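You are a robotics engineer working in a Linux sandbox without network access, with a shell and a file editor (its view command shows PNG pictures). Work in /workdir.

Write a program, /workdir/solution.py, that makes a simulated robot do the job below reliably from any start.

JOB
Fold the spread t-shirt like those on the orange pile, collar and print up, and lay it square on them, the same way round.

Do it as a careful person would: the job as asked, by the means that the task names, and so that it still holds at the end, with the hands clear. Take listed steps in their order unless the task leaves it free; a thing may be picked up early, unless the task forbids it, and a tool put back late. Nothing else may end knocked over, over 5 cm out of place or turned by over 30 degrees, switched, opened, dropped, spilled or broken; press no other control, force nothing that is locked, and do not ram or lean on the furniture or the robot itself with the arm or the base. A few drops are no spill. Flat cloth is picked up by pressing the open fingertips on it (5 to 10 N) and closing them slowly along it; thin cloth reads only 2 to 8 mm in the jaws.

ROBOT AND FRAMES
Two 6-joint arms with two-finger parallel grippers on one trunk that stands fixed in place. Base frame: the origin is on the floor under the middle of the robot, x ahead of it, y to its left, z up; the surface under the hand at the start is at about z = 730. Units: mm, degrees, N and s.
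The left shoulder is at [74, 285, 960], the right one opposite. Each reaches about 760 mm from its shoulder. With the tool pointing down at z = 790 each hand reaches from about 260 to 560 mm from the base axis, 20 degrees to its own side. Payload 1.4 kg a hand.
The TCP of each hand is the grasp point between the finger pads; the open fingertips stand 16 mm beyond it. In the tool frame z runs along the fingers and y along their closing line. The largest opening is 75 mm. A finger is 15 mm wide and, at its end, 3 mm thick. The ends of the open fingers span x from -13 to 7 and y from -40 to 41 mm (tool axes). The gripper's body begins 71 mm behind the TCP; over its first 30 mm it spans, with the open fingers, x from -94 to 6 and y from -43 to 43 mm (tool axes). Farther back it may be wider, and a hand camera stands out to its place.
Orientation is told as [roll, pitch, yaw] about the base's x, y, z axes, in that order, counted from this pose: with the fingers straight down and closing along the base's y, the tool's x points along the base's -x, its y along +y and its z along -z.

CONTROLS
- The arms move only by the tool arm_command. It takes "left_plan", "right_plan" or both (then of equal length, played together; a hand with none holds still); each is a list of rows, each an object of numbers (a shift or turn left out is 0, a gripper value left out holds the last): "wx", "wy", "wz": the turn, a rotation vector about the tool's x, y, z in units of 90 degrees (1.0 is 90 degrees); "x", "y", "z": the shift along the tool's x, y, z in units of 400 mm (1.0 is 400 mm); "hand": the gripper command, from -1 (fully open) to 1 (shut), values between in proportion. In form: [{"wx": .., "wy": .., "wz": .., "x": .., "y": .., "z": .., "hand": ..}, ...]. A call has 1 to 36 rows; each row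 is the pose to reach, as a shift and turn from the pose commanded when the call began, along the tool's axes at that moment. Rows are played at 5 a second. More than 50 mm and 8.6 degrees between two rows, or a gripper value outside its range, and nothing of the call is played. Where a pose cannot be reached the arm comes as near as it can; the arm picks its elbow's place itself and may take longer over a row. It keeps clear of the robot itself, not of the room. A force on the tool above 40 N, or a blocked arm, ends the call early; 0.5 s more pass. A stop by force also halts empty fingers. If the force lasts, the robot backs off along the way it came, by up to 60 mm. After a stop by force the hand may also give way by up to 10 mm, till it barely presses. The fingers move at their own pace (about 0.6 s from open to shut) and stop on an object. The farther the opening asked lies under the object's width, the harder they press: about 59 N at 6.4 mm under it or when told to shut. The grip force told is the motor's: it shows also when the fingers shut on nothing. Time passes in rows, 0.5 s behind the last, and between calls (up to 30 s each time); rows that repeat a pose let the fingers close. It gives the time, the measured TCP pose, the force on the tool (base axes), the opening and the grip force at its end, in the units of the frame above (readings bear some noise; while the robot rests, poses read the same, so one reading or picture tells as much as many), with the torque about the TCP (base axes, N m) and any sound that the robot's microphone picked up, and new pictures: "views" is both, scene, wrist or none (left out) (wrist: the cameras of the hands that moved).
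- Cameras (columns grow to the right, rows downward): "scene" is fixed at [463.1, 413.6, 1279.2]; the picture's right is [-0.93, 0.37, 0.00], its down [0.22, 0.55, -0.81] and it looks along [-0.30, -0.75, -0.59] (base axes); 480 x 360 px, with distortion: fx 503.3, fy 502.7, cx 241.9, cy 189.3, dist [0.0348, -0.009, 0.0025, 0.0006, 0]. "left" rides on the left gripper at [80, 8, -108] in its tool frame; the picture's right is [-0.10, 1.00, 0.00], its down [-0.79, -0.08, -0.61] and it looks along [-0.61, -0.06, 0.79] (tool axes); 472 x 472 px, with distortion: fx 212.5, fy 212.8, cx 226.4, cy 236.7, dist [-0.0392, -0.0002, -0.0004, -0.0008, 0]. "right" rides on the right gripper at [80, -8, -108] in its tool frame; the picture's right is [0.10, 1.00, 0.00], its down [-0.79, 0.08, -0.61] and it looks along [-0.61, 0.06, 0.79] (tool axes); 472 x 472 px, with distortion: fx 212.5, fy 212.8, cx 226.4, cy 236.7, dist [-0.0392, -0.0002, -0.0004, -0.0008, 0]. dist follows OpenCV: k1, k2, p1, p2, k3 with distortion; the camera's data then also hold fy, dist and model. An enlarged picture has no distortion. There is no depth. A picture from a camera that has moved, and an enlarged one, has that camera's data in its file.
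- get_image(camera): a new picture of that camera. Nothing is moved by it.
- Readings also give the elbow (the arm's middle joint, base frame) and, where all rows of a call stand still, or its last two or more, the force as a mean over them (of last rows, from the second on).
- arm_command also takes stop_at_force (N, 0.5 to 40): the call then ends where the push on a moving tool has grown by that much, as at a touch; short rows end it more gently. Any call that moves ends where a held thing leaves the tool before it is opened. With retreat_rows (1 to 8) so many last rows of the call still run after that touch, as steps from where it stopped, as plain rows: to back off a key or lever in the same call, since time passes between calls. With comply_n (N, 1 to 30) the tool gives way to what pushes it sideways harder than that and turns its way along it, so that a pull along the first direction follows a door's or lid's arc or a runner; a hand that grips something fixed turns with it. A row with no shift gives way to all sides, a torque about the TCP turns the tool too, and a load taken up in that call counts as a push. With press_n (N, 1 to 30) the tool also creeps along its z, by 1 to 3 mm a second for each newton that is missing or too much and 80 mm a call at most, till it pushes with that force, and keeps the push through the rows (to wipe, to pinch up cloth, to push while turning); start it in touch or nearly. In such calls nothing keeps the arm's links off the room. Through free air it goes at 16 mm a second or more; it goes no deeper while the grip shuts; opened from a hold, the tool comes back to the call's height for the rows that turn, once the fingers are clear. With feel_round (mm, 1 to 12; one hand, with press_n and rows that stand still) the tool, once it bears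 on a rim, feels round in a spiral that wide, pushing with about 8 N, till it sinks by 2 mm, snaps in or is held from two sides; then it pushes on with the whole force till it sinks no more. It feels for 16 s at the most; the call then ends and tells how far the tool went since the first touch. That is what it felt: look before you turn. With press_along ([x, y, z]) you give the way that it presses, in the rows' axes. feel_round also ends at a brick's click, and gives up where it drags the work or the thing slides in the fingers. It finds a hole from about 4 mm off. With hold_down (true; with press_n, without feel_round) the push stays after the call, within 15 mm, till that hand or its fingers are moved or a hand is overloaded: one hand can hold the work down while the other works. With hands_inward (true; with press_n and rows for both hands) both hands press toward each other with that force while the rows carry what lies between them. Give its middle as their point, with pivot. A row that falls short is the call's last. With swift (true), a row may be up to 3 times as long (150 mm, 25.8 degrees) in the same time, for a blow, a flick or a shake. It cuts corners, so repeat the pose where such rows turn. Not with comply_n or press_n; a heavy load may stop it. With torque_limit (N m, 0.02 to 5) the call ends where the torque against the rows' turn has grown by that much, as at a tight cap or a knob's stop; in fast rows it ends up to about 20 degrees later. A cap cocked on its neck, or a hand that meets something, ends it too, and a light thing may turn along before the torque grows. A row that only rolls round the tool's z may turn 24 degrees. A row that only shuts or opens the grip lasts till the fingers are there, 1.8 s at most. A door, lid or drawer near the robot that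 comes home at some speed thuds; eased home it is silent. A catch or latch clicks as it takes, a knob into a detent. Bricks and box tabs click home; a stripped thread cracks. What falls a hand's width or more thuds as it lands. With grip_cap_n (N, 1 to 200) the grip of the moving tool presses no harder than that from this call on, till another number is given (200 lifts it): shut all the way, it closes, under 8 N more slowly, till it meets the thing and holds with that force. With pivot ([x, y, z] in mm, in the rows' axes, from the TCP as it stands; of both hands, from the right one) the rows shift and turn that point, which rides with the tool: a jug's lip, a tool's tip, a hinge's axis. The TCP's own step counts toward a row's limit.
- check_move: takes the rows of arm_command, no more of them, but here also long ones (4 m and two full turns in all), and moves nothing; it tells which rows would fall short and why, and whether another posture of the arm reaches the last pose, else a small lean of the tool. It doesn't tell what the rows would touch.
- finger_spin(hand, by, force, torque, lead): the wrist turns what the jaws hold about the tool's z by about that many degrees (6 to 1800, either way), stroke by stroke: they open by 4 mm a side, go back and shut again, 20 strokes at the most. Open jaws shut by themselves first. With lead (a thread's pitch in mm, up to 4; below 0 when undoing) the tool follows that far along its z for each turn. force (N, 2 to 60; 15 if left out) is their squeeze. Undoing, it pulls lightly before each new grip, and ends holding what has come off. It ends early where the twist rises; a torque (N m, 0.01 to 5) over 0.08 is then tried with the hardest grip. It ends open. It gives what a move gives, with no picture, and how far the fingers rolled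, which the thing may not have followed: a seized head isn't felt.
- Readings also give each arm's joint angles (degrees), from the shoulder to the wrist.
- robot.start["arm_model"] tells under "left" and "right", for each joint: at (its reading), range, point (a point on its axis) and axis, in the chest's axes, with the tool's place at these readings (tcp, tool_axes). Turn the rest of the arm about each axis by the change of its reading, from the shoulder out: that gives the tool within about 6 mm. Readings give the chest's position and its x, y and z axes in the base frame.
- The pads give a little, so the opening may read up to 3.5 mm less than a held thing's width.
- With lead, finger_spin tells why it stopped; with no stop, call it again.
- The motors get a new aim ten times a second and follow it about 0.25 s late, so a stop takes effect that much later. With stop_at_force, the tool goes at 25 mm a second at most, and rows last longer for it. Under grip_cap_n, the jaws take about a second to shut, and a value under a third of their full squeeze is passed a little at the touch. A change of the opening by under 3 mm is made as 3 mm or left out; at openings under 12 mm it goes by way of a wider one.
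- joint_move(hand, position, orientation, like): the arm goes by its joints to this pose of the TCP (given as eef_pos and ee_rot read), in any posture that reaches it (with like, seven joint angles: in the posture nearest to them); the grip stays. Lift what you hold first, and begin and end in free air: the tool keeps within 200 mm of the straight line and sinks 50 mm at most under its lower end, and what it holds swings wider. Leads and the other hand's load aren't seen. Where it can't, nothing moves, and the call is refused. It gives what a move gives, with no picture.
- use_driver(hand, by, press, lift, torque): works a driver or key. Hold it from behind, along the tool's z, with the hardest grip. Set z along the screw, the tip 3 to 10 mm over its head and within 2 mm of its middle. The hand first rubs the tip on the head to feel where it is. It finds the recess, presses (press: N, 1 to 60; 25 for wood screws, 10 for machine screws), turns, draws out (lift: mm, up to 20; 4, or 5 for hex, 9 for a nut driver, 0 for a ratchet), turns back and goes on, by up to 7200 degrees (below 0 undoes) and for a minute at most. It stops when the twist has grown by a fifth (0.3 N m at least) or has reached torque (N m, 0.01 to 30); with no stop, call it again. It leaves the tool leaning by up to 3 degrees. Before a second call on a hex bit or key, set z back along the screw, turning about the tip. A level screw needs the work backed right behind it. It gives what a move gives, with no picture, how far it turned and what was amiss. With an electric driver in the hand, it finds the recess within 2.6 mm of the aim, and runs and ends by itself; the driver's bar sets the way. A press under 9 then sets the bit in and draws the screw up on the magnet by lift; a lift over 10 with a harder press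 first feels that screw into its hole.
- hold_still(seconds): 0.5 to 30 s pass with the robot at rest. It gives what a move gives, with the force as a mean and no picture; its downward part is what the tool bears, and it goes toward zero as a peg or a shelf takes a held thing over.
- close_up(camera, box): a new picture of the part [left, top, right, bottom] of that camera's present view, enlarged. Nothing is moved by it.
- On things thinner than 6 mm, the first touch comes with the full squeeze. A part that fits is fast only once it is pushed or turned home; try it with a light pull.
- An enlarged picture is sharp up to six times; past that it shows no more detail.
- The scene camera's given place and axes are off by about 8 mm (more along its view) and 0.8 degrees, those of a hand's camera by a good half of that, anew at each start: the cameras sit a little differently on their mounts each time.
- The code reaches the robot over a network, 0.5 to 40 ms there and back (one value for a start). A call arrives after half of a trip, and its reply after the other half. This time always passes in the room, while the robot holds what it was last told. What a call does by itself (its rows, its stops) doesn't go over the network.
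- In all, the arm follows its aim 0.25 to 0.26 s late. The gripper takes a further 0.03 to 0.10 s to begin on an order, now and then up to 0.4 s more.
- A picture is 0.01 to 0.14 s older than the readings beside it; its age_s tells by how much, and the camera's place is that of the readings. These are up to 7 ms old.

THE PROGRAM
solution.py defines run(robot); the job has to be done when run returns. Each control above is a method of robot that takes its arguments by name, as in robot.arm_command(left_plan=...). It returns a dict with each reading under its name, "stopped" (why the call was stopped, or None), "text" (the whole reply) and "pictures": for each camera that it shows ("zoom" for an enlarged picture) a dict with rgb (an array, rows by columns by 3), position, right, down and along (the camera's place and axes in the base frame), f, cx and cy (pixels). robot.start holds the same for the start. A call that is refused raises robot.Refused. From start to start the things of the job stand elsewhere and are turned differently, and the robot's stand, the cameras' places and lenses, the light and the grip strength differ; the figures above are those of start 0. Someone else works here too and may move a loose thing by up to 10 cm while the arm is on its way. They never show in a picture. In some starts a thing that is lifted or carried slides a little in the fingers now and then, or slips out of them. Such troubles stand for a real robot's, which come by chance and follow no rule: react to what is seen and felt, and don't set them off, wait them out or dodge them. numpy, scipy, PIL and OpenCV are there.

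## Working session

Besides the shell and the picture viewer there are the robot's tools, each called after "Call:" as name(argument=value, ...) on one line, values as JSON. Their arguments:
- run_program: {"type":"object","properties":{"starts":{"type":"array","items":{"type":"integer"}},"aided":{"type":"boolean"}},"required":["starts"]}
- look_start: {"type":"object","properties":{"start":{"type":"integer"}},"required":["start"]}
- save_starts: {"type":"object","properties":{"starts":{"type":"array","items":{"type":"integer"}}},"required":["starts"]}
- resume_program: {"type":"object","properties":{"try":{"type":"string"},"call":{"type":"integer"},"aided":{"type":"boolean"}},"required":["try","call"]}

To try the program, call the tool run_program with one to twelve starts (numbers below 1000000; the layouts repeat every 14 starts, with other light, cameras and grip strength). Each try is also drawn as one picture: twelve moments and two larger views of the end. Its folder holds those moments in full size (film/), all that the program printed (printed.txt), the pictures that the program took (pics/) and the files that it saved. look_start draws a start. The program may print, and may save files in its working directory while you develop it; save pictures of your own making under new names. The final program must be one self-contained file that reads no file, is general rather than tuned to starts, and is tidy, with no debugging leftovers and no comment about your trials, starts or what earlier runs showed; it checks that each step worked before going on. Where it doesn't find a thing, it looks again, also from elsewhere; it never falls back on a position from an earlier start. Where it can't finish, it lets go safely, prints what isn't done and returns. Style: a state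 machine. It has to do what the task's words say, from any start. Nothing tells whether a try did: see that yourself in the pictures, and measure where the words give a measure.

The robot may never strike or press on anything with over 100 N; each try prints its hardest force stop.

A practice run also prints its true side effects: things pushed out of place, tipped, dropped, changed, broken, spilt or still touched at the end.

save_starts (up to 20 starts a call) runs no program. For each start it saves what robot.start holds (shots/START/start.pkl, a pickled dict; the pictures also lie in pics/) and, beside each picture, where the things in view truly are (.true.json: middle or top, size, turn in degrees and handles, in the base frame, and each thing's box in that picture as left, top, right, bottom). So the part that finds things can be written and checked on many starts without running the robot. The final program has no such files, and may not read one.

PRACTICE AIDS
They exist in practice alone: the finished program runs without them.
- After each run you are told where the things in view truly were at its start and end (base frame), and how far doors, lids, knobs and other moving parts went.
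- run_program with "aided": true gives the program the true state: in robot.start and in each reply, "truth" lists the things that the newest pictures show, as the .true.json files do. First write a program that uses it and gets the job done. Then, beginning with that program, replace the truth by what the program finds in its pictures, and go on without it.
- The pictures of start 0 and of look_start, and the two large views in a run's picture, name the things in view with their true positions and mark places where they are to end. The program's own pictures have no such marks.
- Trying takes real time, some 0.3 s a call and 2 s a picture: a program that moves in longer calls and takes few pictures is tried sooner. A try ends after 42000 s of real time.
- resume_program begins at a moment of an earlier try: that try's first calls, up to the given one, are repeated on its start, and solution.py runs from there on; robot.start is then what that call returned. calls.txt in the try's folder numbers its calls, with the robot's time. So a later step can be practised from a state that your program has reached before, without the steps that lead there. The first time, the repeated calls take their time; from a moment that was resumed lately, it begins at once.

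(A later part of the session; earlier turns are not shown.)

```bash
cd /workdir; ls; cat solution.py; cat wrap.py
```

```text
__pycache__
build.sh
cal.py
cal2.py
cal3.py
core.py
dev.py
kin.py
mock.py
mont.py
p1_head.py
p2_arm.py
p3_vision.py
p4_motion.py
p5_job.py
per.py
pics
runs
shots
show.py
solution.py
stage.py
start0
t1.py
t2.py
t3.py
t4.py
t5.py
tmp
vis.py
wrap.py
import sys; sys.path.insert(0,'/workdir')
import wrap, core
V={0:('drape',1050),2:('drape',1050),4:('drape',1120),6:('drape',1120),
   1:('halve',.8,30,40,110),3:('halve',.6,30,0,110),5:('halve',.8,0,40,145),7:('halve',.6,0,0,145),8:('halve',.9,45,50,95),9:('halve',.7,45,30,125),10:('halve',.8,30,0,95)}
def vary(s):
    v=V.get(s,V[1]); core.ENDING=v[0]
    if v[0]=='drape': core.DRAPE_HIGH=v[1]
    else: core.HALVE_ARC,core.HALVE_ROLL,core.BITE_ROLL,core.STEP_LIFT=v[1:]
    return v
def run(robot): wrap.main(robot,vary)
"""Development wrapper: logs, pickles and variants around core.py."""
import os, pickle, time, traceback, glob, re, shutil
import numpy as np, cv2
import core
np.set_printoptions(precision=1,suppress=True,linewidth=200)
def log(*a):
    with open('log.txt','a') as f: print(*[round(float(x),2) if isinstance(x,float) else x for x in a],file=f)
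class Spy:
    def __init__(s,robot): s.r=robot; s.start=robot.start; s.Refused=robot.Refused; s.job=None; s.state='start'; s.n=0; s.k=0; s.trace=[]; s.t0=time.time(); s.last=robot.start; s.keep(robot.start)
    def keep(s,rep):
        for name,pic in (rep.get('pictures') or {}).items():
            d={k:v for k,v in rep.items() if k not in('pictures','text','arm_model')}; d['cam']=name
            d['pic']=dict(pic,rgb=cv2.imencode('.png',pic['rgb'][...,::-1])[1])
            if s.job: d['error']={h:a.error.copy() for h,a in s.job.arms.items()}
            pickle.dump(d,open('v_%03d_%s_%s.pkl'%(s.k,s.state,name),'wb')); s.k+=1
        for t in rep.get('truth') or []:
            if 'neck' in t: log('      truth',t['centre'],t['top_z'],t['lies_open'],'neck',t['neck'],[c[:2] for c in t['own_corners']]); break
    def __getattr__(s,name):
        f=getattr(s.r,name)
        def call(**kw):
            s.n+=1
            try: rep=f(**kw)
            except s.Refused as e: log('REFUSED',name,e); raise
            if name=='get_image': log('  #%d pic %d %s'%(s.n,s.k,kw['camera']))
            else:
                out=[]
                for h in core.SIDES:
                    if h+'_plan' in kw:
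                        a=s.job.arms[h]; r=kw[h+'_plan'][-1]; p,R=a.told
                        told=(p+R@np.array([r['x'],r['y'],r['z']])*400,R@core.turn(np.array([r['wx'],r['wy'],r['wz']])*90))
                        a.read(rep); s.trace.append(dict(n=s.n,state=s.state,side=h,told=told,before=a.told,reading=a.reading,goal=a.goal,pose=a.pose,F=rep[h+'_force'],M=rep[h+'_wrist_torque'],press='press_n' in kw,rows=len(kw[h+'_plan']),op=rep[h+'_opening'],stop=rep['stopped']))
                        out.append('%s tip%s err%s told%s F%s op %.1f/%.0f'%(h[0],a.tip.round().astype(int).tolist(),(a.pose[0]-a.goal[0]).round().astype(int).tolist(),(told[0]-a.reading[0]).round().astype(int).tolist(),np.round(rep[h+'_force']).astype(int).tolist(),rep[h+'_opening'],rep[h+'_grip_force']))
                log('  #%d t%.1f r%d %s%s'%(s.n,rep['time_s'],time.time()-s.t0,'P ' if 'press_n' in kw else '',' | '.join(out).replace(', ',',')),'STOP '+rep['stopped'] if rep['stopped'] else '')
                pickle.dump(s.trace,open('trace.pkl','wb'))
            s.last={**{k:v for k,v in s.last.items() if k not in('pictures','truth')},**rep}; s.keep(s.last)
            return rep
        return call
def key(rep): return '%.1f_%.1f_%.1f'%(rep['time_s'],rep['left_eef_pos'][0],rep['right_eef_pos'][0])
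def main(robot,vary=None,until=None):
    start=int(re.search(r'start(\d+)',os.getcwd()).group(1)); shutil.copy(core.__file__,'core_used.py')
    if vary: log('variant',vary(start))
    core.Job.note=lambda self,*a: log('  >',*a)
    spy=Spy(robot); state='survey'
    if robot.start['time_s']>1:
        saved=[pickle.load(open(f,'rb')) for f in glob.glob('/workdir/runs/*_start%d/state_*.pkl'%start)]
        t,state,blob=min(saved,key=lambda d:abs(d[0]-robot.start['time_s'])); job=pickle.loads(blob); job.hands.robot=spy; log('resumed',t,robot.start['time_s'],state)
    else: job=core.Job(spy)
    spy.job=job; n=0
    try:
        while state and state!=until and n<40:
            log('==',state,'after call',spy.n); spy.state=state; n+=1
            job.hands.robot=None; pickle.dump((spy.last['time_s'],state,pickle.dumps(job)),open('state_%02d_%s.pkl'%(n,state),'wb')); job.hands.robot=spy
            state=job.step(state) if hasattr(job,'step') else getattr(job,state)()
    except Exception as e:
        log(traceback.format_exc()); print(state,repr(e)[:150])
    print('end',state,'t=%.0f real=%.0f'%(spy.last['time_s'],time.time()-spy.t0))
```

```bash
cd /workdir; cat p1_head.py p2_arm.py
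```

```text
"""Fold a spread t-shirt and lay it on the pile of folded ones.

The shirt lies print up.  The steps, each checked in the hand cameras' pictures:

  survey   find the shirt and the pile; calibrate both arms on the shirt's outline
  shift    slide the shirt under a fingertip until both hands can reach one fold line
  flip     lift it by that line and lay it down crosswise, print down, that side folded in
  side     fold the other side in
  halve    fold the hem up to the shoulders
  carry    lift it by that fold and lay it on the pile, print up
  inspect  compare it with the pile, and set it right if need be

Units are mm and degrees.  On the shirt, u runs from the collar to the hem and v across.
"""
from collections import namedtuple

import cv2
import numpy as np
from scipy.spatial.transform import Rotation

SIDES = ("left", "right")
UP = np.array([0.0, 0.0, 1.0])
TABLE = 730.0
CLOTH = TABLE + 3.0

# Half of the garment's pattern as (u, v), from the back of the neck round to the hem.
PATTERN = np.array([(15, 0), (10.6, 32.6), (0, 50.2), (11, 61.3), (48.7, 151), (89.3, 224),
                    (103.7, 238), (184.7, 187), (165.8, 149), (400, 148)])
LENGTH, HALF_BODY = PATTERN[-1]


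class Trouble(Exception):
    """A step cannot be carried out."""


# ---------------------------------------------------------------- geometry

def unit(v):
    return v / np.linalg.norm(v)


def cross(a, b):
    return np.array([a[1] * b[2] - a[2] * b[1], a[2] * b[0] - a[0] * b[2], a[0] * b[1] - a[1] * b[0]])


def wrap(degrees):
    return (degrees + 180.0) % 360.0 - 180.0


def heading(degrees):
    return np.array([np.cos(np.radians(degrees)), np.sin(np.radians(degrees))])


def bearing(v):
    return np.degrees(np.arctan2(v[1], v[0]))


def turn(vector):
    """Rotation matrix of a rotation vector in degrees."""
    return cv2.Rodrigues(np.radians(np.asarray(vector, float)))[0]


def turn_of(matrix):
    return Rotation.from_matrix(matrix).as_rotvec(degrees=True)


def tool(yaw, tilt=0.0, roll=0.0):
    """Tool axes: fingers down, rolled about the finger's width, tilted about the closing line, yawed."""
    return turn([0, 0, yaw]) @ turn([0, -tilt, 0]) @ turn([roll, 0, 0]) @ np.diag([-1.0, 1.0, -1.0])


def at(xy, z):
    return np.array([xy[0], xy[1], z], float)


def place(pose, uv):
    """Base-frame xy of points given in the frame (x, y, direction of u)."""
    c, s = heading(pose[2])
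    return np.asarray(uv, float) @ np.array([[c, s], [-s, c]]) + pose[:2]


def local(pose, xy):
    c, s = heading(pose[2])
    return (np.asarray(xy, float) - pose[:2]) @ np.array([[c, -s], [s, c]])


# ---------------------------------------------------------------- arms

JOINTS = [0, 1, 3, 4, 5, 6]
FINGERTIP = np.array([-3.0, 0.0, 16.0])
CAMERA = np.array([85.0, 0.0, -112.0])
SIGHT = unit(np.array([-0.2, 0.0, 1.0]))  # the middle of what a hand camera sees past the fingers
SHELF = np.array([(-500, -440, 0), (150, 440, 850)], float)  # the robot's own stand
FRICTION_LAG = np.array([0.3, 1.1, 0.8, 0.9, 0.75, 0.9])  # degrees by which each joint trails its command
COMPLIANCE = np.array([0.65, 0.65, 0.65, 1.7, 3.0, 3.0])  # degrees by which each joint yields to 1 N m
HAND_BALLS = np.array([(0, 0, 0, 14), (-15, 0, -45, 35), (-45, 0, -85, 55), (-45, 55, -75, 32),
                       (-45, -55, -75, 32), (-44, 0, -125, 38), (*CAMERA, 28)], float)


class Arm:
    """One arm: closed-form kinematics, its calibration, and the pose it was last told."""

    def __init__(self, side, start):
        self.side = side
        model = start["arm_model"][side]
        chest, axes = np.array(start["chest position"]), np.array(start["chest axes"]).T
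        points = np.array(model["point"])[JOINTS] @ axes.T + chest
        lines = np.array(model["axis"])[JOINTS] @ axes.T
        tcp, R = axes @ model["tcp"] + chest, axes @ np.array(model["tool_axes"]).T
        wrist = points[5] + lines[5] * ((points[4] - points[5]) @ lines[5])
        self.base = points[0]
        self.shoulder = np.linalg.norm((points[1] - points[0])[:2]), points[1][2]
        self.links = [np.linalg.norm(b - a) for a, b in zip(points[1:4], (points[2], points[3], wrist))]
        self.wrist = R.T @ (wrist - tcp)
        angles, _, own = self.posture(tcp, R)
        sign = np.sign((own * lines).sum(1))
        ends = sign[:, None] * (np.array(model["range"])[JOINTS] - np.array(model["at"])[JOINTS, None])
        self.limits = np.sort(ends, axis=1) + angles[:, None]
        self.error = np.zeros(12)  # six joint offsets, then the camera mount's turn and shift
        self.lag = np.zeros(6)
        self.read(start)
        self.told = self.goal = self.reading

    def posture(self, p, R):
        """Joint angles, points and axes for a tool pose; out of reach, the arm is straight."""
        upper, fore, neck = self.links
        wrist, z = p + R @ self.wrist, R[:, 2]
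        out = unit(at(wrist - self.base, 0))
        across = cross(UP, out)
        drop = unit(z - across * (z @ across))
        shoulder = at(self.base + out * self.shoulder[0], self.shoulder[1])
        end = wrist - neck * drop
        span = np.linalg.norm(end - shoulder)
        bend = np.arccos(np.clip((span ** 2 - upper ** 2 - fore ** 2) / (2 * upper * fore), -1, 1))
        first = (np.arctan2((end - shoulder) @ out, (end - shoulder)[2])
                 - np.arctan2(fore * np.sin(bend), upper + fore * np.cos(bend)))
        elbow = shoulder + upper * (np.sin(first) * out + np.cos(first) * UP)
        swing = cross(across, drop)
        angles = wrap(np.degrees([np.arctan2(out[1], out[0]), first, bend,
                                  np.arctan2(drop @ out, drop[2]) - first - bend,
                                  np.arctan2(cross(drop, z) @ swing, drop @ z),
                                  np.arctan2(cross(swing, R[:, 0]) @ z, swing @ R[:, 0])]))
        return (angles, np.array([self.base, shoulder, elbow, end, wrist, wrist]),
                np.array([UP, across, across, across, swing, z]))

    def reaches(self, p, R):
        """True if the pose leaves room at every joint and keeps the hand off the robot's stand."""
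        angles = self.posture(p, R)[0]
        centres = p + HAND_BALLS[:, :3] @ R.T
        clear = np.all(np.linalg.norm(centres - np.clip(centres, *SHELF), axis=1) > HAND_BALLS[:, 3] + 10)
        return bool(clear and angles[2] > 30 and np.all(angles > self.limits[:, 0] + 7)
                    and np.all(angles < self.limits[:, 1] - 7))

    def leanings(self, p, R):
        axis = cross(unit(at(p - self.base, 0)), UP)
        return (turn(axis * lean) @ R for lean in sorted(range(-40, 70, 2), key=abs))

    def touching(self, tip, yaw, most=46, roll=0.0):
        """The most upright pose with the fingertips at tip and room above it, or None."""
        for tilt in sorted(range(-30, most + 1, 2), key=abs):
            R = tool(yaw, 0, roll) @ turn([0, -tilt, 0])
            p = tip - R @ FINGERTIP + UP * 10 * abs(R[2, 0])
            if all(self.reaches(p + UP * lift, R) for lift in (-25, 0, 60)):
                return p, R
        return None

    def holding(self, tip, R):
        """The pose with the fingertips at tip, leaned from R in the arm's plane no more than it takes."""
        for leaned in self.leanings(tip, R):
            if self.reaches(tip - leaned @ FINGERTIP, leaned):
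                return tip - leaned @ FINGERTIP, leaned
        raise Trouble(f"the {self.side} hand cannot reach {np.round(tip)}")

    def viewing(self, point, yaw, distance):
        """A pose from which the hand's camera has the point in plain view."""
        for R in self.leanings(point, tool(yaw)):
            p = point - R @ (SIGHT * distance + CAMERA)
            if self.reaches(p, R):
                return p, R
        raise Trouble(f"the {self.side} camera cannot be brought over {np.round(point)}")

    def balls(self, p, R):
        """Centres and radii of balls that cover the arm."""
        _, (_, shoulder, elbow, end, wrist, _), _ = self.posture(p, R)
        chain = np.vstack([np.linspace(shoulder, elbow, 5), np.linspace(elbow, end, 6), [wrist]])
        return (np.vstack([chain, p + HAND_BALLS[:, :3] @ R.T]),
                np.r_[[45] * 5, [38] * 5, 48, 52, HAND_BALLS[:, 3]])

    def twists(self, p, R, point):
        """6 x 6: the turn (degrees) of the tool and the shift of a point on it, per degree of each joint."""
        _, points, axes = self.posture(p, R)
        return np.vstack([axes.T, np.radians(np.cross(axes, point - points)).T])

    def nudged(self, p, R, joints):
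        step = self.twists(p, R, p) @ joints
        return p + step[3:], turn(step[:3]) @ R

    def read(self, reply):
        R = Rotation.from_euler("xyz", reply[self.side + "_ee_rot"], degrees=True).as_matrix() @ tool(0)
        self.reading = np.array(reply[self.side + "_eef_pos"], float), R
        self.opening = reply[self.side + "_opening"]
        self.force = np.array(reply[self.side + "_force"], float)

    @property
    def pose(self):
        """Where the tool truly is."""
        return self.nudged(*self.reading, self.error[:6])

    @property
    def tip(self):
        p, R = self.pose
        return p + R @ FINGERTIP

    def resync(self):
        """Reckon the commanded pose from the reading, after a call that changed it by itself."""
        self.told = self.nudged(*self.reading, self.lag)

    def aims(self, poses):
        """What to command for these true poses, allowing for the joints' offsets and friction."""
        before, result = self.posture(*self.pose)[0], []
        for p, R in poses:
            angles = self.posture(p, R)[0]
            self.lag = np.clip(self.lag + wrap(angles - before), -FRICTION_LAG, FRICTION_LAG)
            result.append(self.nudged(p, R, self.lag - self.error[:6]))
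            before = angles
        return result

    def bearing_down(self, pose, force):
        """The command that, instead of this one, pushes the fingertips straight down with this much more force."""
        lever = np.degrees(self.twists(*self.reading, self.reading[0] + self.reading[1] @ FINGERTIP)[5]) / 1000
        return self.nudged(*pose, -COMPLIANCE * lever * force)

    def row(self, p, R):
        shift = self.told[1].T @ (p - self.told[0]) / 400
        spin = turn_of(self.told[1].T @ R) / 90
        return {key: float(value) for key, value in zip(("x", "y", "z", "wx", "wy", "wz"), (*shift, *spin))}


def gap(arms, poses):
    """The least distance between the two arms in these poses."""
    (a, ra), (b, rb) = (arms[side].balls(*poses[side]) for side in SIDES)
    return (np.linalg.norm(a[:, None] - b, axis=2) - ra[:, None] - rb).min()
```

```bash
cd /workdir; cat p3_vision.py p4_motion.py
```

```text
# ---------------------------------------------------------------- pictures

ARM_SPREAD = np.array([1.0, 1.0, 1.8, 2.5, 2.2, 2.2, 0.6, 0.6, 0.6, 4.0, 4.0, 4.0])
HAND_VIEW_SPREAD = np.array([0.5, 0.5, 0.4, 2.5, 2.5, 2.5])
SCENE_VIEW_SPREAD = np.array([0.7, 0.7, 0.7, 7.0, 7.0, 7.0])
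FINGER_OUTLINES = ([(155, 190), (192, 190), (188, 300), (30, 310), (70, 265)],
                   [(268, 190), (305, 190), (385, 265), (420, 310), (268, 300)])
SHUT_FINGER_OUTLINE = [(185, 188), (275, 188), (360, 300), (100, 300)]


class View:
    """One picture: its orange patches, their outlines as rays, and the camera's place."""

    def __init__(self, picture, arm=None):
        self.arm = arm
        self.origin = np.array(picture["position"], float)
        self.axes = np.array([picture["right"], picture["down"], picture["along"]], float).T
        self.lens = np.array([[picture["f"], 0, picture["cx"]],
                              [0, picture.get("fy", picture["f"]), picture["cy"]], [0, 0, 1]])
        self.distortion = np.array(picture.get("dist", np.zeros(5)), float)
        self.rgb = cv2.GaussianBlur(picture["rgb"].astype(np.float32), (0, 0), 0.7)
        self.hidden = np.zeros(self.rgb.shape[:2], np.uint8)
        self.spread = SCENE_VIEW_SPREAD
        if arm:
            self.spread = HAND_VIEW_SPREAD
            R = arm.reading[1]
            mount = np.block([[R, np.zeros((3, 3))], [np.zeros((3, 3)), R]])
            self.coupling = np.hstack([arm.twists(*arm.reading, self.origin), mount])
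            self.hidden[298:] = 1
            for outline in FINGER_OUTLINES if arm.opening > 70 else [SHUT_FINGER_OUTLINE]:
                cv2.fillPoly(self.hidden, [np.array(outline)], 1)
            if 15 < arm.opening <= 70:
                cv2.fillPoly(self.hidden, [cv2.convexHull(np.vstack(FINGER_OUTLINES))], 1)
        red, green, blue = np.moveaxis(self.rgb, 2, 0)
        orange = ((red - blue) / (red + green + blue + 12) > 0.24) & (red > 1.15 * green) & (self.hidden == 0)
        orange = cv2.morphologyEx(orange.astype(np.uint8), cv2.MORPH_OPEN, np.ones((3, 3), np.uint8))
        contours = [c for c in cv2.findContours(orange, cv2.RETR_EXTERNAL, cv2.CHAIN_APPROX_NONE)[0]
                    if cv2.contourArea(c) > 200]
        self.cloth = cv2.drawContours(np.zeros_like(orange), contours, -1, 1, -1)
        self.printed = cv2.erode(self.cloth, np.ones((7, 7), np.uint8)) & (1 - orange)
        self.edge = self.rays(np.vstack([np.zeros((0, 2))] + [self.refine(c[:, 0]) for c in contours])[::3])

    def refine(self, contour):
        """Sub-pixel points where the cloth borders on the table."""
        along = (np.roll(contour, -3, 0) - np.roll(contour, 3, 0)).astype(float)
        normal = along[:, ::-1] * [-1, 1] / (np.linalg.norm(along, axis=1)[:, None] + 1e-9)
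        steps = np.arange(-4, 4.1, 0.5)
        grid = (contour[:, None] + normal[:, None] * steps[:, None]).astype(np.float32)
        profile = cv2.remap(self.rgb, grid[..., 0], grid[..., 1], cv2.INTER_LINEAR)
        inner, outer = profile[:, :3].mean(1), profile[:, -2:].mean(1)
        cast = (outer[:, 0] + 3) / (outer[:, 2] + 3)
        tint = profile[..., 0] - np.clip(cast, 0.6, 1.6)[:, None] * profile[..., 2]
        high, low = tint[:, :3].mean(1), tint[:, -2:].mean(1)
        share = np.clip((tint - low[:, None]) / np.maximum(high - low, 1)[:, None], 0, 1)
        offset = steps[0] - 0.25 + 0.5 * share.sum(1)
        fringe = cv2.dilate(np.pad(self.hidden, 1, constant_values=1), np.ones((9, 9), np.uint8))[1:-1, 1:-1]
        good = ((high - low > 15) & (cast < 1.6) & (np.abs(offset) < 2.5) & (outer.sum(1) > 0.4 * inner.sum(1))
                & (fringe[contour[:, 1], contour[:, 0]] == 0))
        return (contour + normal * offset[:, None])[good]

    def rays(self, pixels):
        if len(pixels) == 0:
            return np.zeros((0, 3))
        flat = cv2.undistortPoints(np.asarray(pixels, float).reshape(-1, 1, 2), self.lens, self.distortion)[:, 0]
        return np.c_[flat, np.ones(len(flat))]

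    def error(self):
        return self.coupling @ self.arm.error if self.arm else np.zeros(6)

    def camera(self, error=None):
        error = self.error() if error is None else error
        return self.origin + error[3:], turn(error[:3]) @ self.axes

    def ground(self, rays, z, error=None):
        """Where rays meet the level z."""
        origin, axes = self.camera(error)
        d = rays @ axes.T
        return origin[:2] + d[:, :2] * ((z - origin[2]) / np.minimum(d[:, 2:], -0.02))

    def pixels(self, xy, z):
        """Where points on the level z appear; far off the picture if they are out of view."""
        origin, axes = self.camera()
        d = (np.concatenate([xy, np.full_like(xy[..., :1], z)], axis=-1) - origin) @ axes
        flat = d[..., :2] / np.maximum(d[..., 2:], 1.0)
        r2 = (flat ** 2).sum(-1, keepdims=True)
        k1, k2 = self.distortion[:2]
        pixel = flat * (1 + k1 * r2 + k2 * r2 ** 2) * self.lens.diagonal()[:2] + self.lens[:2, 2]
        pixel[(r2[..., 0] > 3.5) | (d[..., 2] < 1)] = -9
        return pixel.astype(np.float32)

    def sample(self, image, xy, z):
        """The image's values at a grid of points on the level z, and which of them are in sight."""
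        pixel = self.pixels(xy, z)
        return tuple(cv2.remap(layer, pixel[..., 0], pixel[..., 1], cv2.INTER_NEAREST)
                     for layer in (image, 1 - self.hidden))

    def evidence(self, xy, z):
        """1 where the grid shows cloth, -1 where it shows something else, 0 where it is hidden."""
        cloth, seen = self.sample(self.cloth, xy, z)
        return (2.0 * cloth - 1) * seen

    def ignore(self, polygon, z):
        """Forget the cloth that lies within or close to a polygon."""
        rows, columns = np.nonzero(self.cloth)
        near = depth_in(polygon, self.ground(self.rays(np.c_[columns, rows]), z)) > -20
        self.cloth[rows[near], columns[near]] = 0
        self.edge = self.edge[depth_in(polygon, self.ground(self.edge, z)) <= -20]

    def border(self, point, outward, z):
        """How far beyond a point the cloth ends in this direction, or None if that is not in sight."""
        steps = np.arange(-45, 45, 0.5)
        seen = self.evidence(grid(np.r_[point, bearing(outward)], steps, np.array([-6.0, 0.0, 6.0])), z).mean(1)
        ends = [i for i in range(10, len(steps) - 16) if seen[i - 10:i].min() > 0 and seen[i + 3:i + 16].max() < 0
                and seen[i] <= 0]
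        return min(steps[ends], key=abs) if ends else None

    def ink(self, centre, z, radius=80.0):
        """The middle of the print that lies near a point, or None."""
        xy = grid(np.r_[centre, 0], *[np.arange(-radius, radius, 1.5)] * 2)
        found = (self.sample(self.printed, xy, z)[0] > 0) & (np.linalg.norm(xy - centre, axis=2) < radius)
        return xy[found].mean(0) if found.sum() > 60 else None


def depth_in(polygon, points):
    """How far inside a polygon each point lies; negative outside."""
    outline = polygon.astype(np.float32)
    return np.array([cv2.pointPolygonTest(outline, (float(x), float(y)), True) for x, y in points])


def grid(pose, us, vs):
    return place(pose, np.stack(np.meshgrid(us, vs, indexing="ij"), axis=-1))


def nearest_on(polygon, points):
    """For each point: the nearest side, the place along it, that side's normal and the distance."""
    sides = np.roll(polygon, -1, 0) - polygon
    share = np.clip(((points[:, None] - polygon) * sides).sum(2) / ((sides ** 2).sum(1) + 1e-9), 0, 1)
    away = points[:, None] - polygon - share[..., None] * sides
    side = (away ** 2).sum(2).argmin(1)
    every = np.arange(len(points))
    away = away[every, side]
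    distance = np.linalg.norm(away, axis=1)
    return side, share[every, side][:, None], away / (distance[:, None] + 1e-9), distance


def fit(shape, guess, spread, views, learn=False, rough=12.0, trust=1.0):
    """Fit shape(parameters) -> (polygon, z) to the outlines in the views.

    Each camera may be a little off (the less, the greater the trust); with learn, the arms'
    calibration is fitted too.  Returns the parameters, the calibration and each view's share
    of outline points that agree.
    """
    n = len(guess)
    arms = sorted({view.arm for view in views if view.arm and learn}, key=lambda arm: arm.side)
    column = {arm: n + 6 * len(views) + 12 * k for k, arm in enumerate(arms)}
    prior = np.concatenate([guess, np.zeros(6 * len(views) + 12 * len(arms))])
    weight = np.concatenate([spread] + [view.spread / trust for view in views] + [ARM_SPREAD] * len(arms)) ** -2.0
    x = prior.copy()
    for arm in arms:
        x[column[arm]:column[arm] + 12] = arm.error
    for scale in np.r_[np.geomspace(rough, 1.0, 9), 1.0, 1.0]:
        polygon, z = shape(x[:n])
        moved = [shape(x[:n] + 0.01 * step) for step in np.eye(n)]
        normal_matrix, slope, agree = np.diag(weight), weight * (x - prior), []
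        for k, view in enumerate(views):
            own = slice(n + 6 * k, n + 6 * k + 6)
            shared = slice(column[view.arm], column[view.arm] + 12) if view.arm in column else None
            error = x[own] + (view.coupling @ x[shared] if shared else view.error())
            points = view.ground(view.edge, z, error)
            side, share, normal, distance = nearest_on(polygon, points)
            origin = view.camera(error)[0]
            ray = np.c_[points - origin[:2], np.full(len(points), z - origin[2])]
            lean = (ray[:, :2] * normal).sum(1) / ray[:, 2]
            plane = np.c_[normal, -lean]
            per_pixel = np.linalg.norm(ray, axis=1) * np.linalg.norm(plane, axis=1) / view.lens[0, 0]
            J = np.zeros((len(points), len(x)))
            J[:, own] = np.c_[np.radians(np.cross(ray, plane)), plane]
            if shared:
                J[:, shared] = J[:, own] @ view.coupling
            for i, (other, other_z) in enumerate(moved):
                change = (other - polygon) / 0.01
                change = change[side] * (1 - share) + change[(side + 1) % len(polygon)] * share
                J[:, i] = lean * (other_z - z) / 0.01 - (change * normal).sum(1)
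            near = distance < 25 + 4 * scale
            noise = np.hypot(per_pixel, 0.8)
            w = near / (1 + (distance / noise / scale) ** 2) / (noise * max(1.5, scale)) ** 2
            normal_matrix += J.T @ (J * w[:, None])
            slope += J.T @ (w * distance)
            agree.append(np.sum(distance < 2.5 * noise) / max(near.sum(), 15))
        x -= np.linalg.solve(normal_matrix, slope)
    strain = float((weight * (x - prior) ** 2)[n:].sum())
    return x[:n], {arm: x[column[arm]:column[arm] + 12] for arm in arms}, np.array(agree), strain


def mirrored(half, other=None):
    other = half if other is None else other
    return np.vstack([half, other[:0:-1] * [1, -1]])


def folded_half(top, bottom):
    """Half the pattern with its side folded in along a line from v = top (u = 0) to v = bottom (hem)."""
    u = np.interp(top + (bottom - top) * 0.06, PATTERN[2:7, 1], PATTERN[2:7, 0])
    return np.vstack([PATTERN[:4], [(u, top + (bottom - top) * u / LENGTH), (LENGTH, bottom)]])


def spread_shape(p):
    return place(p, mirrored(PATTERN)), CLOTH


def flipped_shape(p):
    """The shirt with the side at negative v folded in."""
    return place(p, mirrored(PATTERN, folded_half(p[3], p[4]))), CLOTH + 1


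def strip_shape(p):
    return place(p, mirrored(folded_half(p[5], p[6]), folded_half(p[3], p[4]))), CLOTH + 4


def folded_shape(p):
    """A shirt folded in two: its pose, then its length, its width and the height of its outline."""
    half = np.vstack([folded_half(p[4] / 2, p[4] / 2)[:-1], (p[3], p[4] / 2)])
    return place(p, mirrored(half)), p[5]


def search(views, outline, z, angles, cell=8.0):
    """The pose at which an outline best covers the cloth in the views, and how well (1 at best)."""
    xs, ys = np.arange(0, 950, cell), np.arange(-850, 850, cell)
    seen = sum(view.evidence(grid(np.zeros(3), xs, ys), z) for view in views)
    seen = np.clip(seen, -1, 1).astype(np.float32)
    centre, size, best = outline.mean(0), int(340 / cell), (-np.inf, None)
    for angle in angles:
        corners = place(np.array([0, 0, angle]), outline - centre) / cell + size
        inside = cv2.fillPoly(np.zeros((2 * size + 1,) * 2, np.uint8), [np.round(corners[:, ::-1]).astype(np.int32)], 1)
        ring = cv2.dilate(inside, np.ones((9, 9), np.uint8)) - inside
        kernel = inside.astype(np.float32) - ring
        score = cv2.filter2D(seen, -1, kernel / np.abs(kernel).sum(), borderType=cv2.BORDER_CONSTANT)
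        i, j = np.unravel_index(score.argmax(), score.shape)
        if score[i, j] > best[0]:
            best = score[i, j], np.r_[place(np.array([xs[i], ys[j], angle]), -centre), angle]
    return best[1], best[0]


# ---------------------------------------------------------------- motion

OPEN, SHUT = 75.0, 0.0
HOVER = 85.0
PINCH_FORCE = 7.0
PARK = {"left": (np.array([310.0, 430.0, 990.0]), tool(0, 5)), "right": (np.array([310.0, -430.0, 990.0]), tool(0, 5))}


class Interrupted(Exception):
    """A move ended early."""


def raised(pose, lift):
    return pose[0] + UP * lift, pose[1]


def subdivide(starts, routes, step, spin):
    """Rows through the routes' poses, the same number for each hand, none longer than step and spin."""
    paths, last = {side: [] for side in routes}, dict(starts)
    for poses in zip(*routes.values()):
        legs = {side: (p - last[side][0], turn_of(last[side][1].T @ R)) for side, (p, R) in zip(routes, poses)}
        count = max(max(np.linalg.norm(shift) / step, np.linalg.norm(w) / spin) for shift, w in legs.values())
        for side, (shift, w) in legs.items():
            p, R = last[side]
            shares = np.linspace(0, 1, max(1, int(np.ceil(count))) + 1)[1:]
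            paths[side] += [(p + shift * share, R @ turn(w * share)) for share in shares]
        last = dict(zip(routes, poses))
    return paths


class Hands:
    """Both arms, moved through true poses in the base frame."""

    def __init__(self, robot):
        self.robot = robot
        self.arms = {side: Arm(side, robot.start) for side in SIDES}

    def views(self, reply):
        return [View(picture, self.arms.get(name)) for name, picture in reply["pictures"].items()]

    def look(self, *cameras):
        return [view for camera in cameras for view in self.views(self.robot.get_image(camera=camera))]

    def send(self, paths, openings=None):
        """Command these poses row by row; an opening is one width or a width for each row."""
        count = len(next(iter(paths.values())))
        for first in range(0, count, 36):
            plans = {side: [self.arms[side].row(*pose) for pose in path[first:first + 36]]
                     for side, path in paths.items()}
            for side, opening in (openings or {}).items():
                for row, width in zip(plans[side], np.broadcast_to(opening, count)[first:]):
                    row["hand"] = float(1 - 2 * width / OPEN)
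            reply = self.robot.arm_command(**{side + "_plan": plan for side, plan in plans.items()})
            for arm in self.arms.values():
                arm.read(reply)
            for side, path in paths.items():
                self.arms[side].told = path[first:first + 36][-1]
                if reply["stopped"]:
                    self.arms[side].resync()
            if reply["stopped"]:
                for side in paths:
                    self.arms[side].goal = self.arms[side].pose
                raise Interrupted(reply["stopped"])

    def move(self, routes, openings=None, step=42.0, spin=7.5, rest=0):
        """Go through each hand's poses in straight lines."""
        paths = subdivide({side: self.arms[side].goal for side in routes}, routes, step, spin)
        aims = {side: self.arms[side].aims(path + path[-1:] * rest) for side, path in paths.items()}
        for side, route in routes.items():
            self.arms[side].goal = route[-1]
        self.send(subdivide({side: self.arms[side].told for side in routes}, aims, 49.0, 8.4), openings)

    def go(self, poses, openings=None, **pace):
        self.move({side: [pose] for side, pose in poses.items()}, openings, **pace)

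    def settle(self, sides, tolerance=3.0):
        """Correct what the soft joints have left of the last move."""
        arms = [self.arms[side] for side in sides]
        if max(np.linalg.norm(arm.goal[0] - arm.pose[0]) for arm in arms) > tolerance:
            self.go({arm.side: arm.goal for arm in arms})

    def grip(self, openings):
        self.send({side: [self.arms[side].told] * np.size(width) for side, width in openings.items()}, openings)

    def press(self, poses, force):
        """Come down from above onto these poses and bear on what lies there with about this force."""
        self.go({side: raised(pose, 25) for side, pose in poses.items()}, step=28.0)
        self.go({side: raised(pose, 12) for side, pose in poses.items()})
        arms = [self.arms[side] for side in poses]
        idle = {arm: np.clip(arm.force[2], -1, 3) for arm in arms}
        aims = {arm.side: arm.aims([raised(poses[arm.side], 3)]) for arm in arms}
        for arm in arms:
            arm.goal = poses[arm.side]
            aims[arm.side].append(arm.bearing_down(aims[arm.side][0], force))
        for _ in range(4):
            self.send(subdivide({arm.side: arm.told for arm in arms}, aims, 12.0, 4.0))
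            short = {arm: np.clip(force + idle[arm] - arm.force[2], -4, 4) for arm in arms}
            if max(map(abs, short.values())) < 2.0:
                break
            aims = {arm.side: [arm.bearing_down(arm.told, 0.8 * short[arm])] for arm in arms}
```

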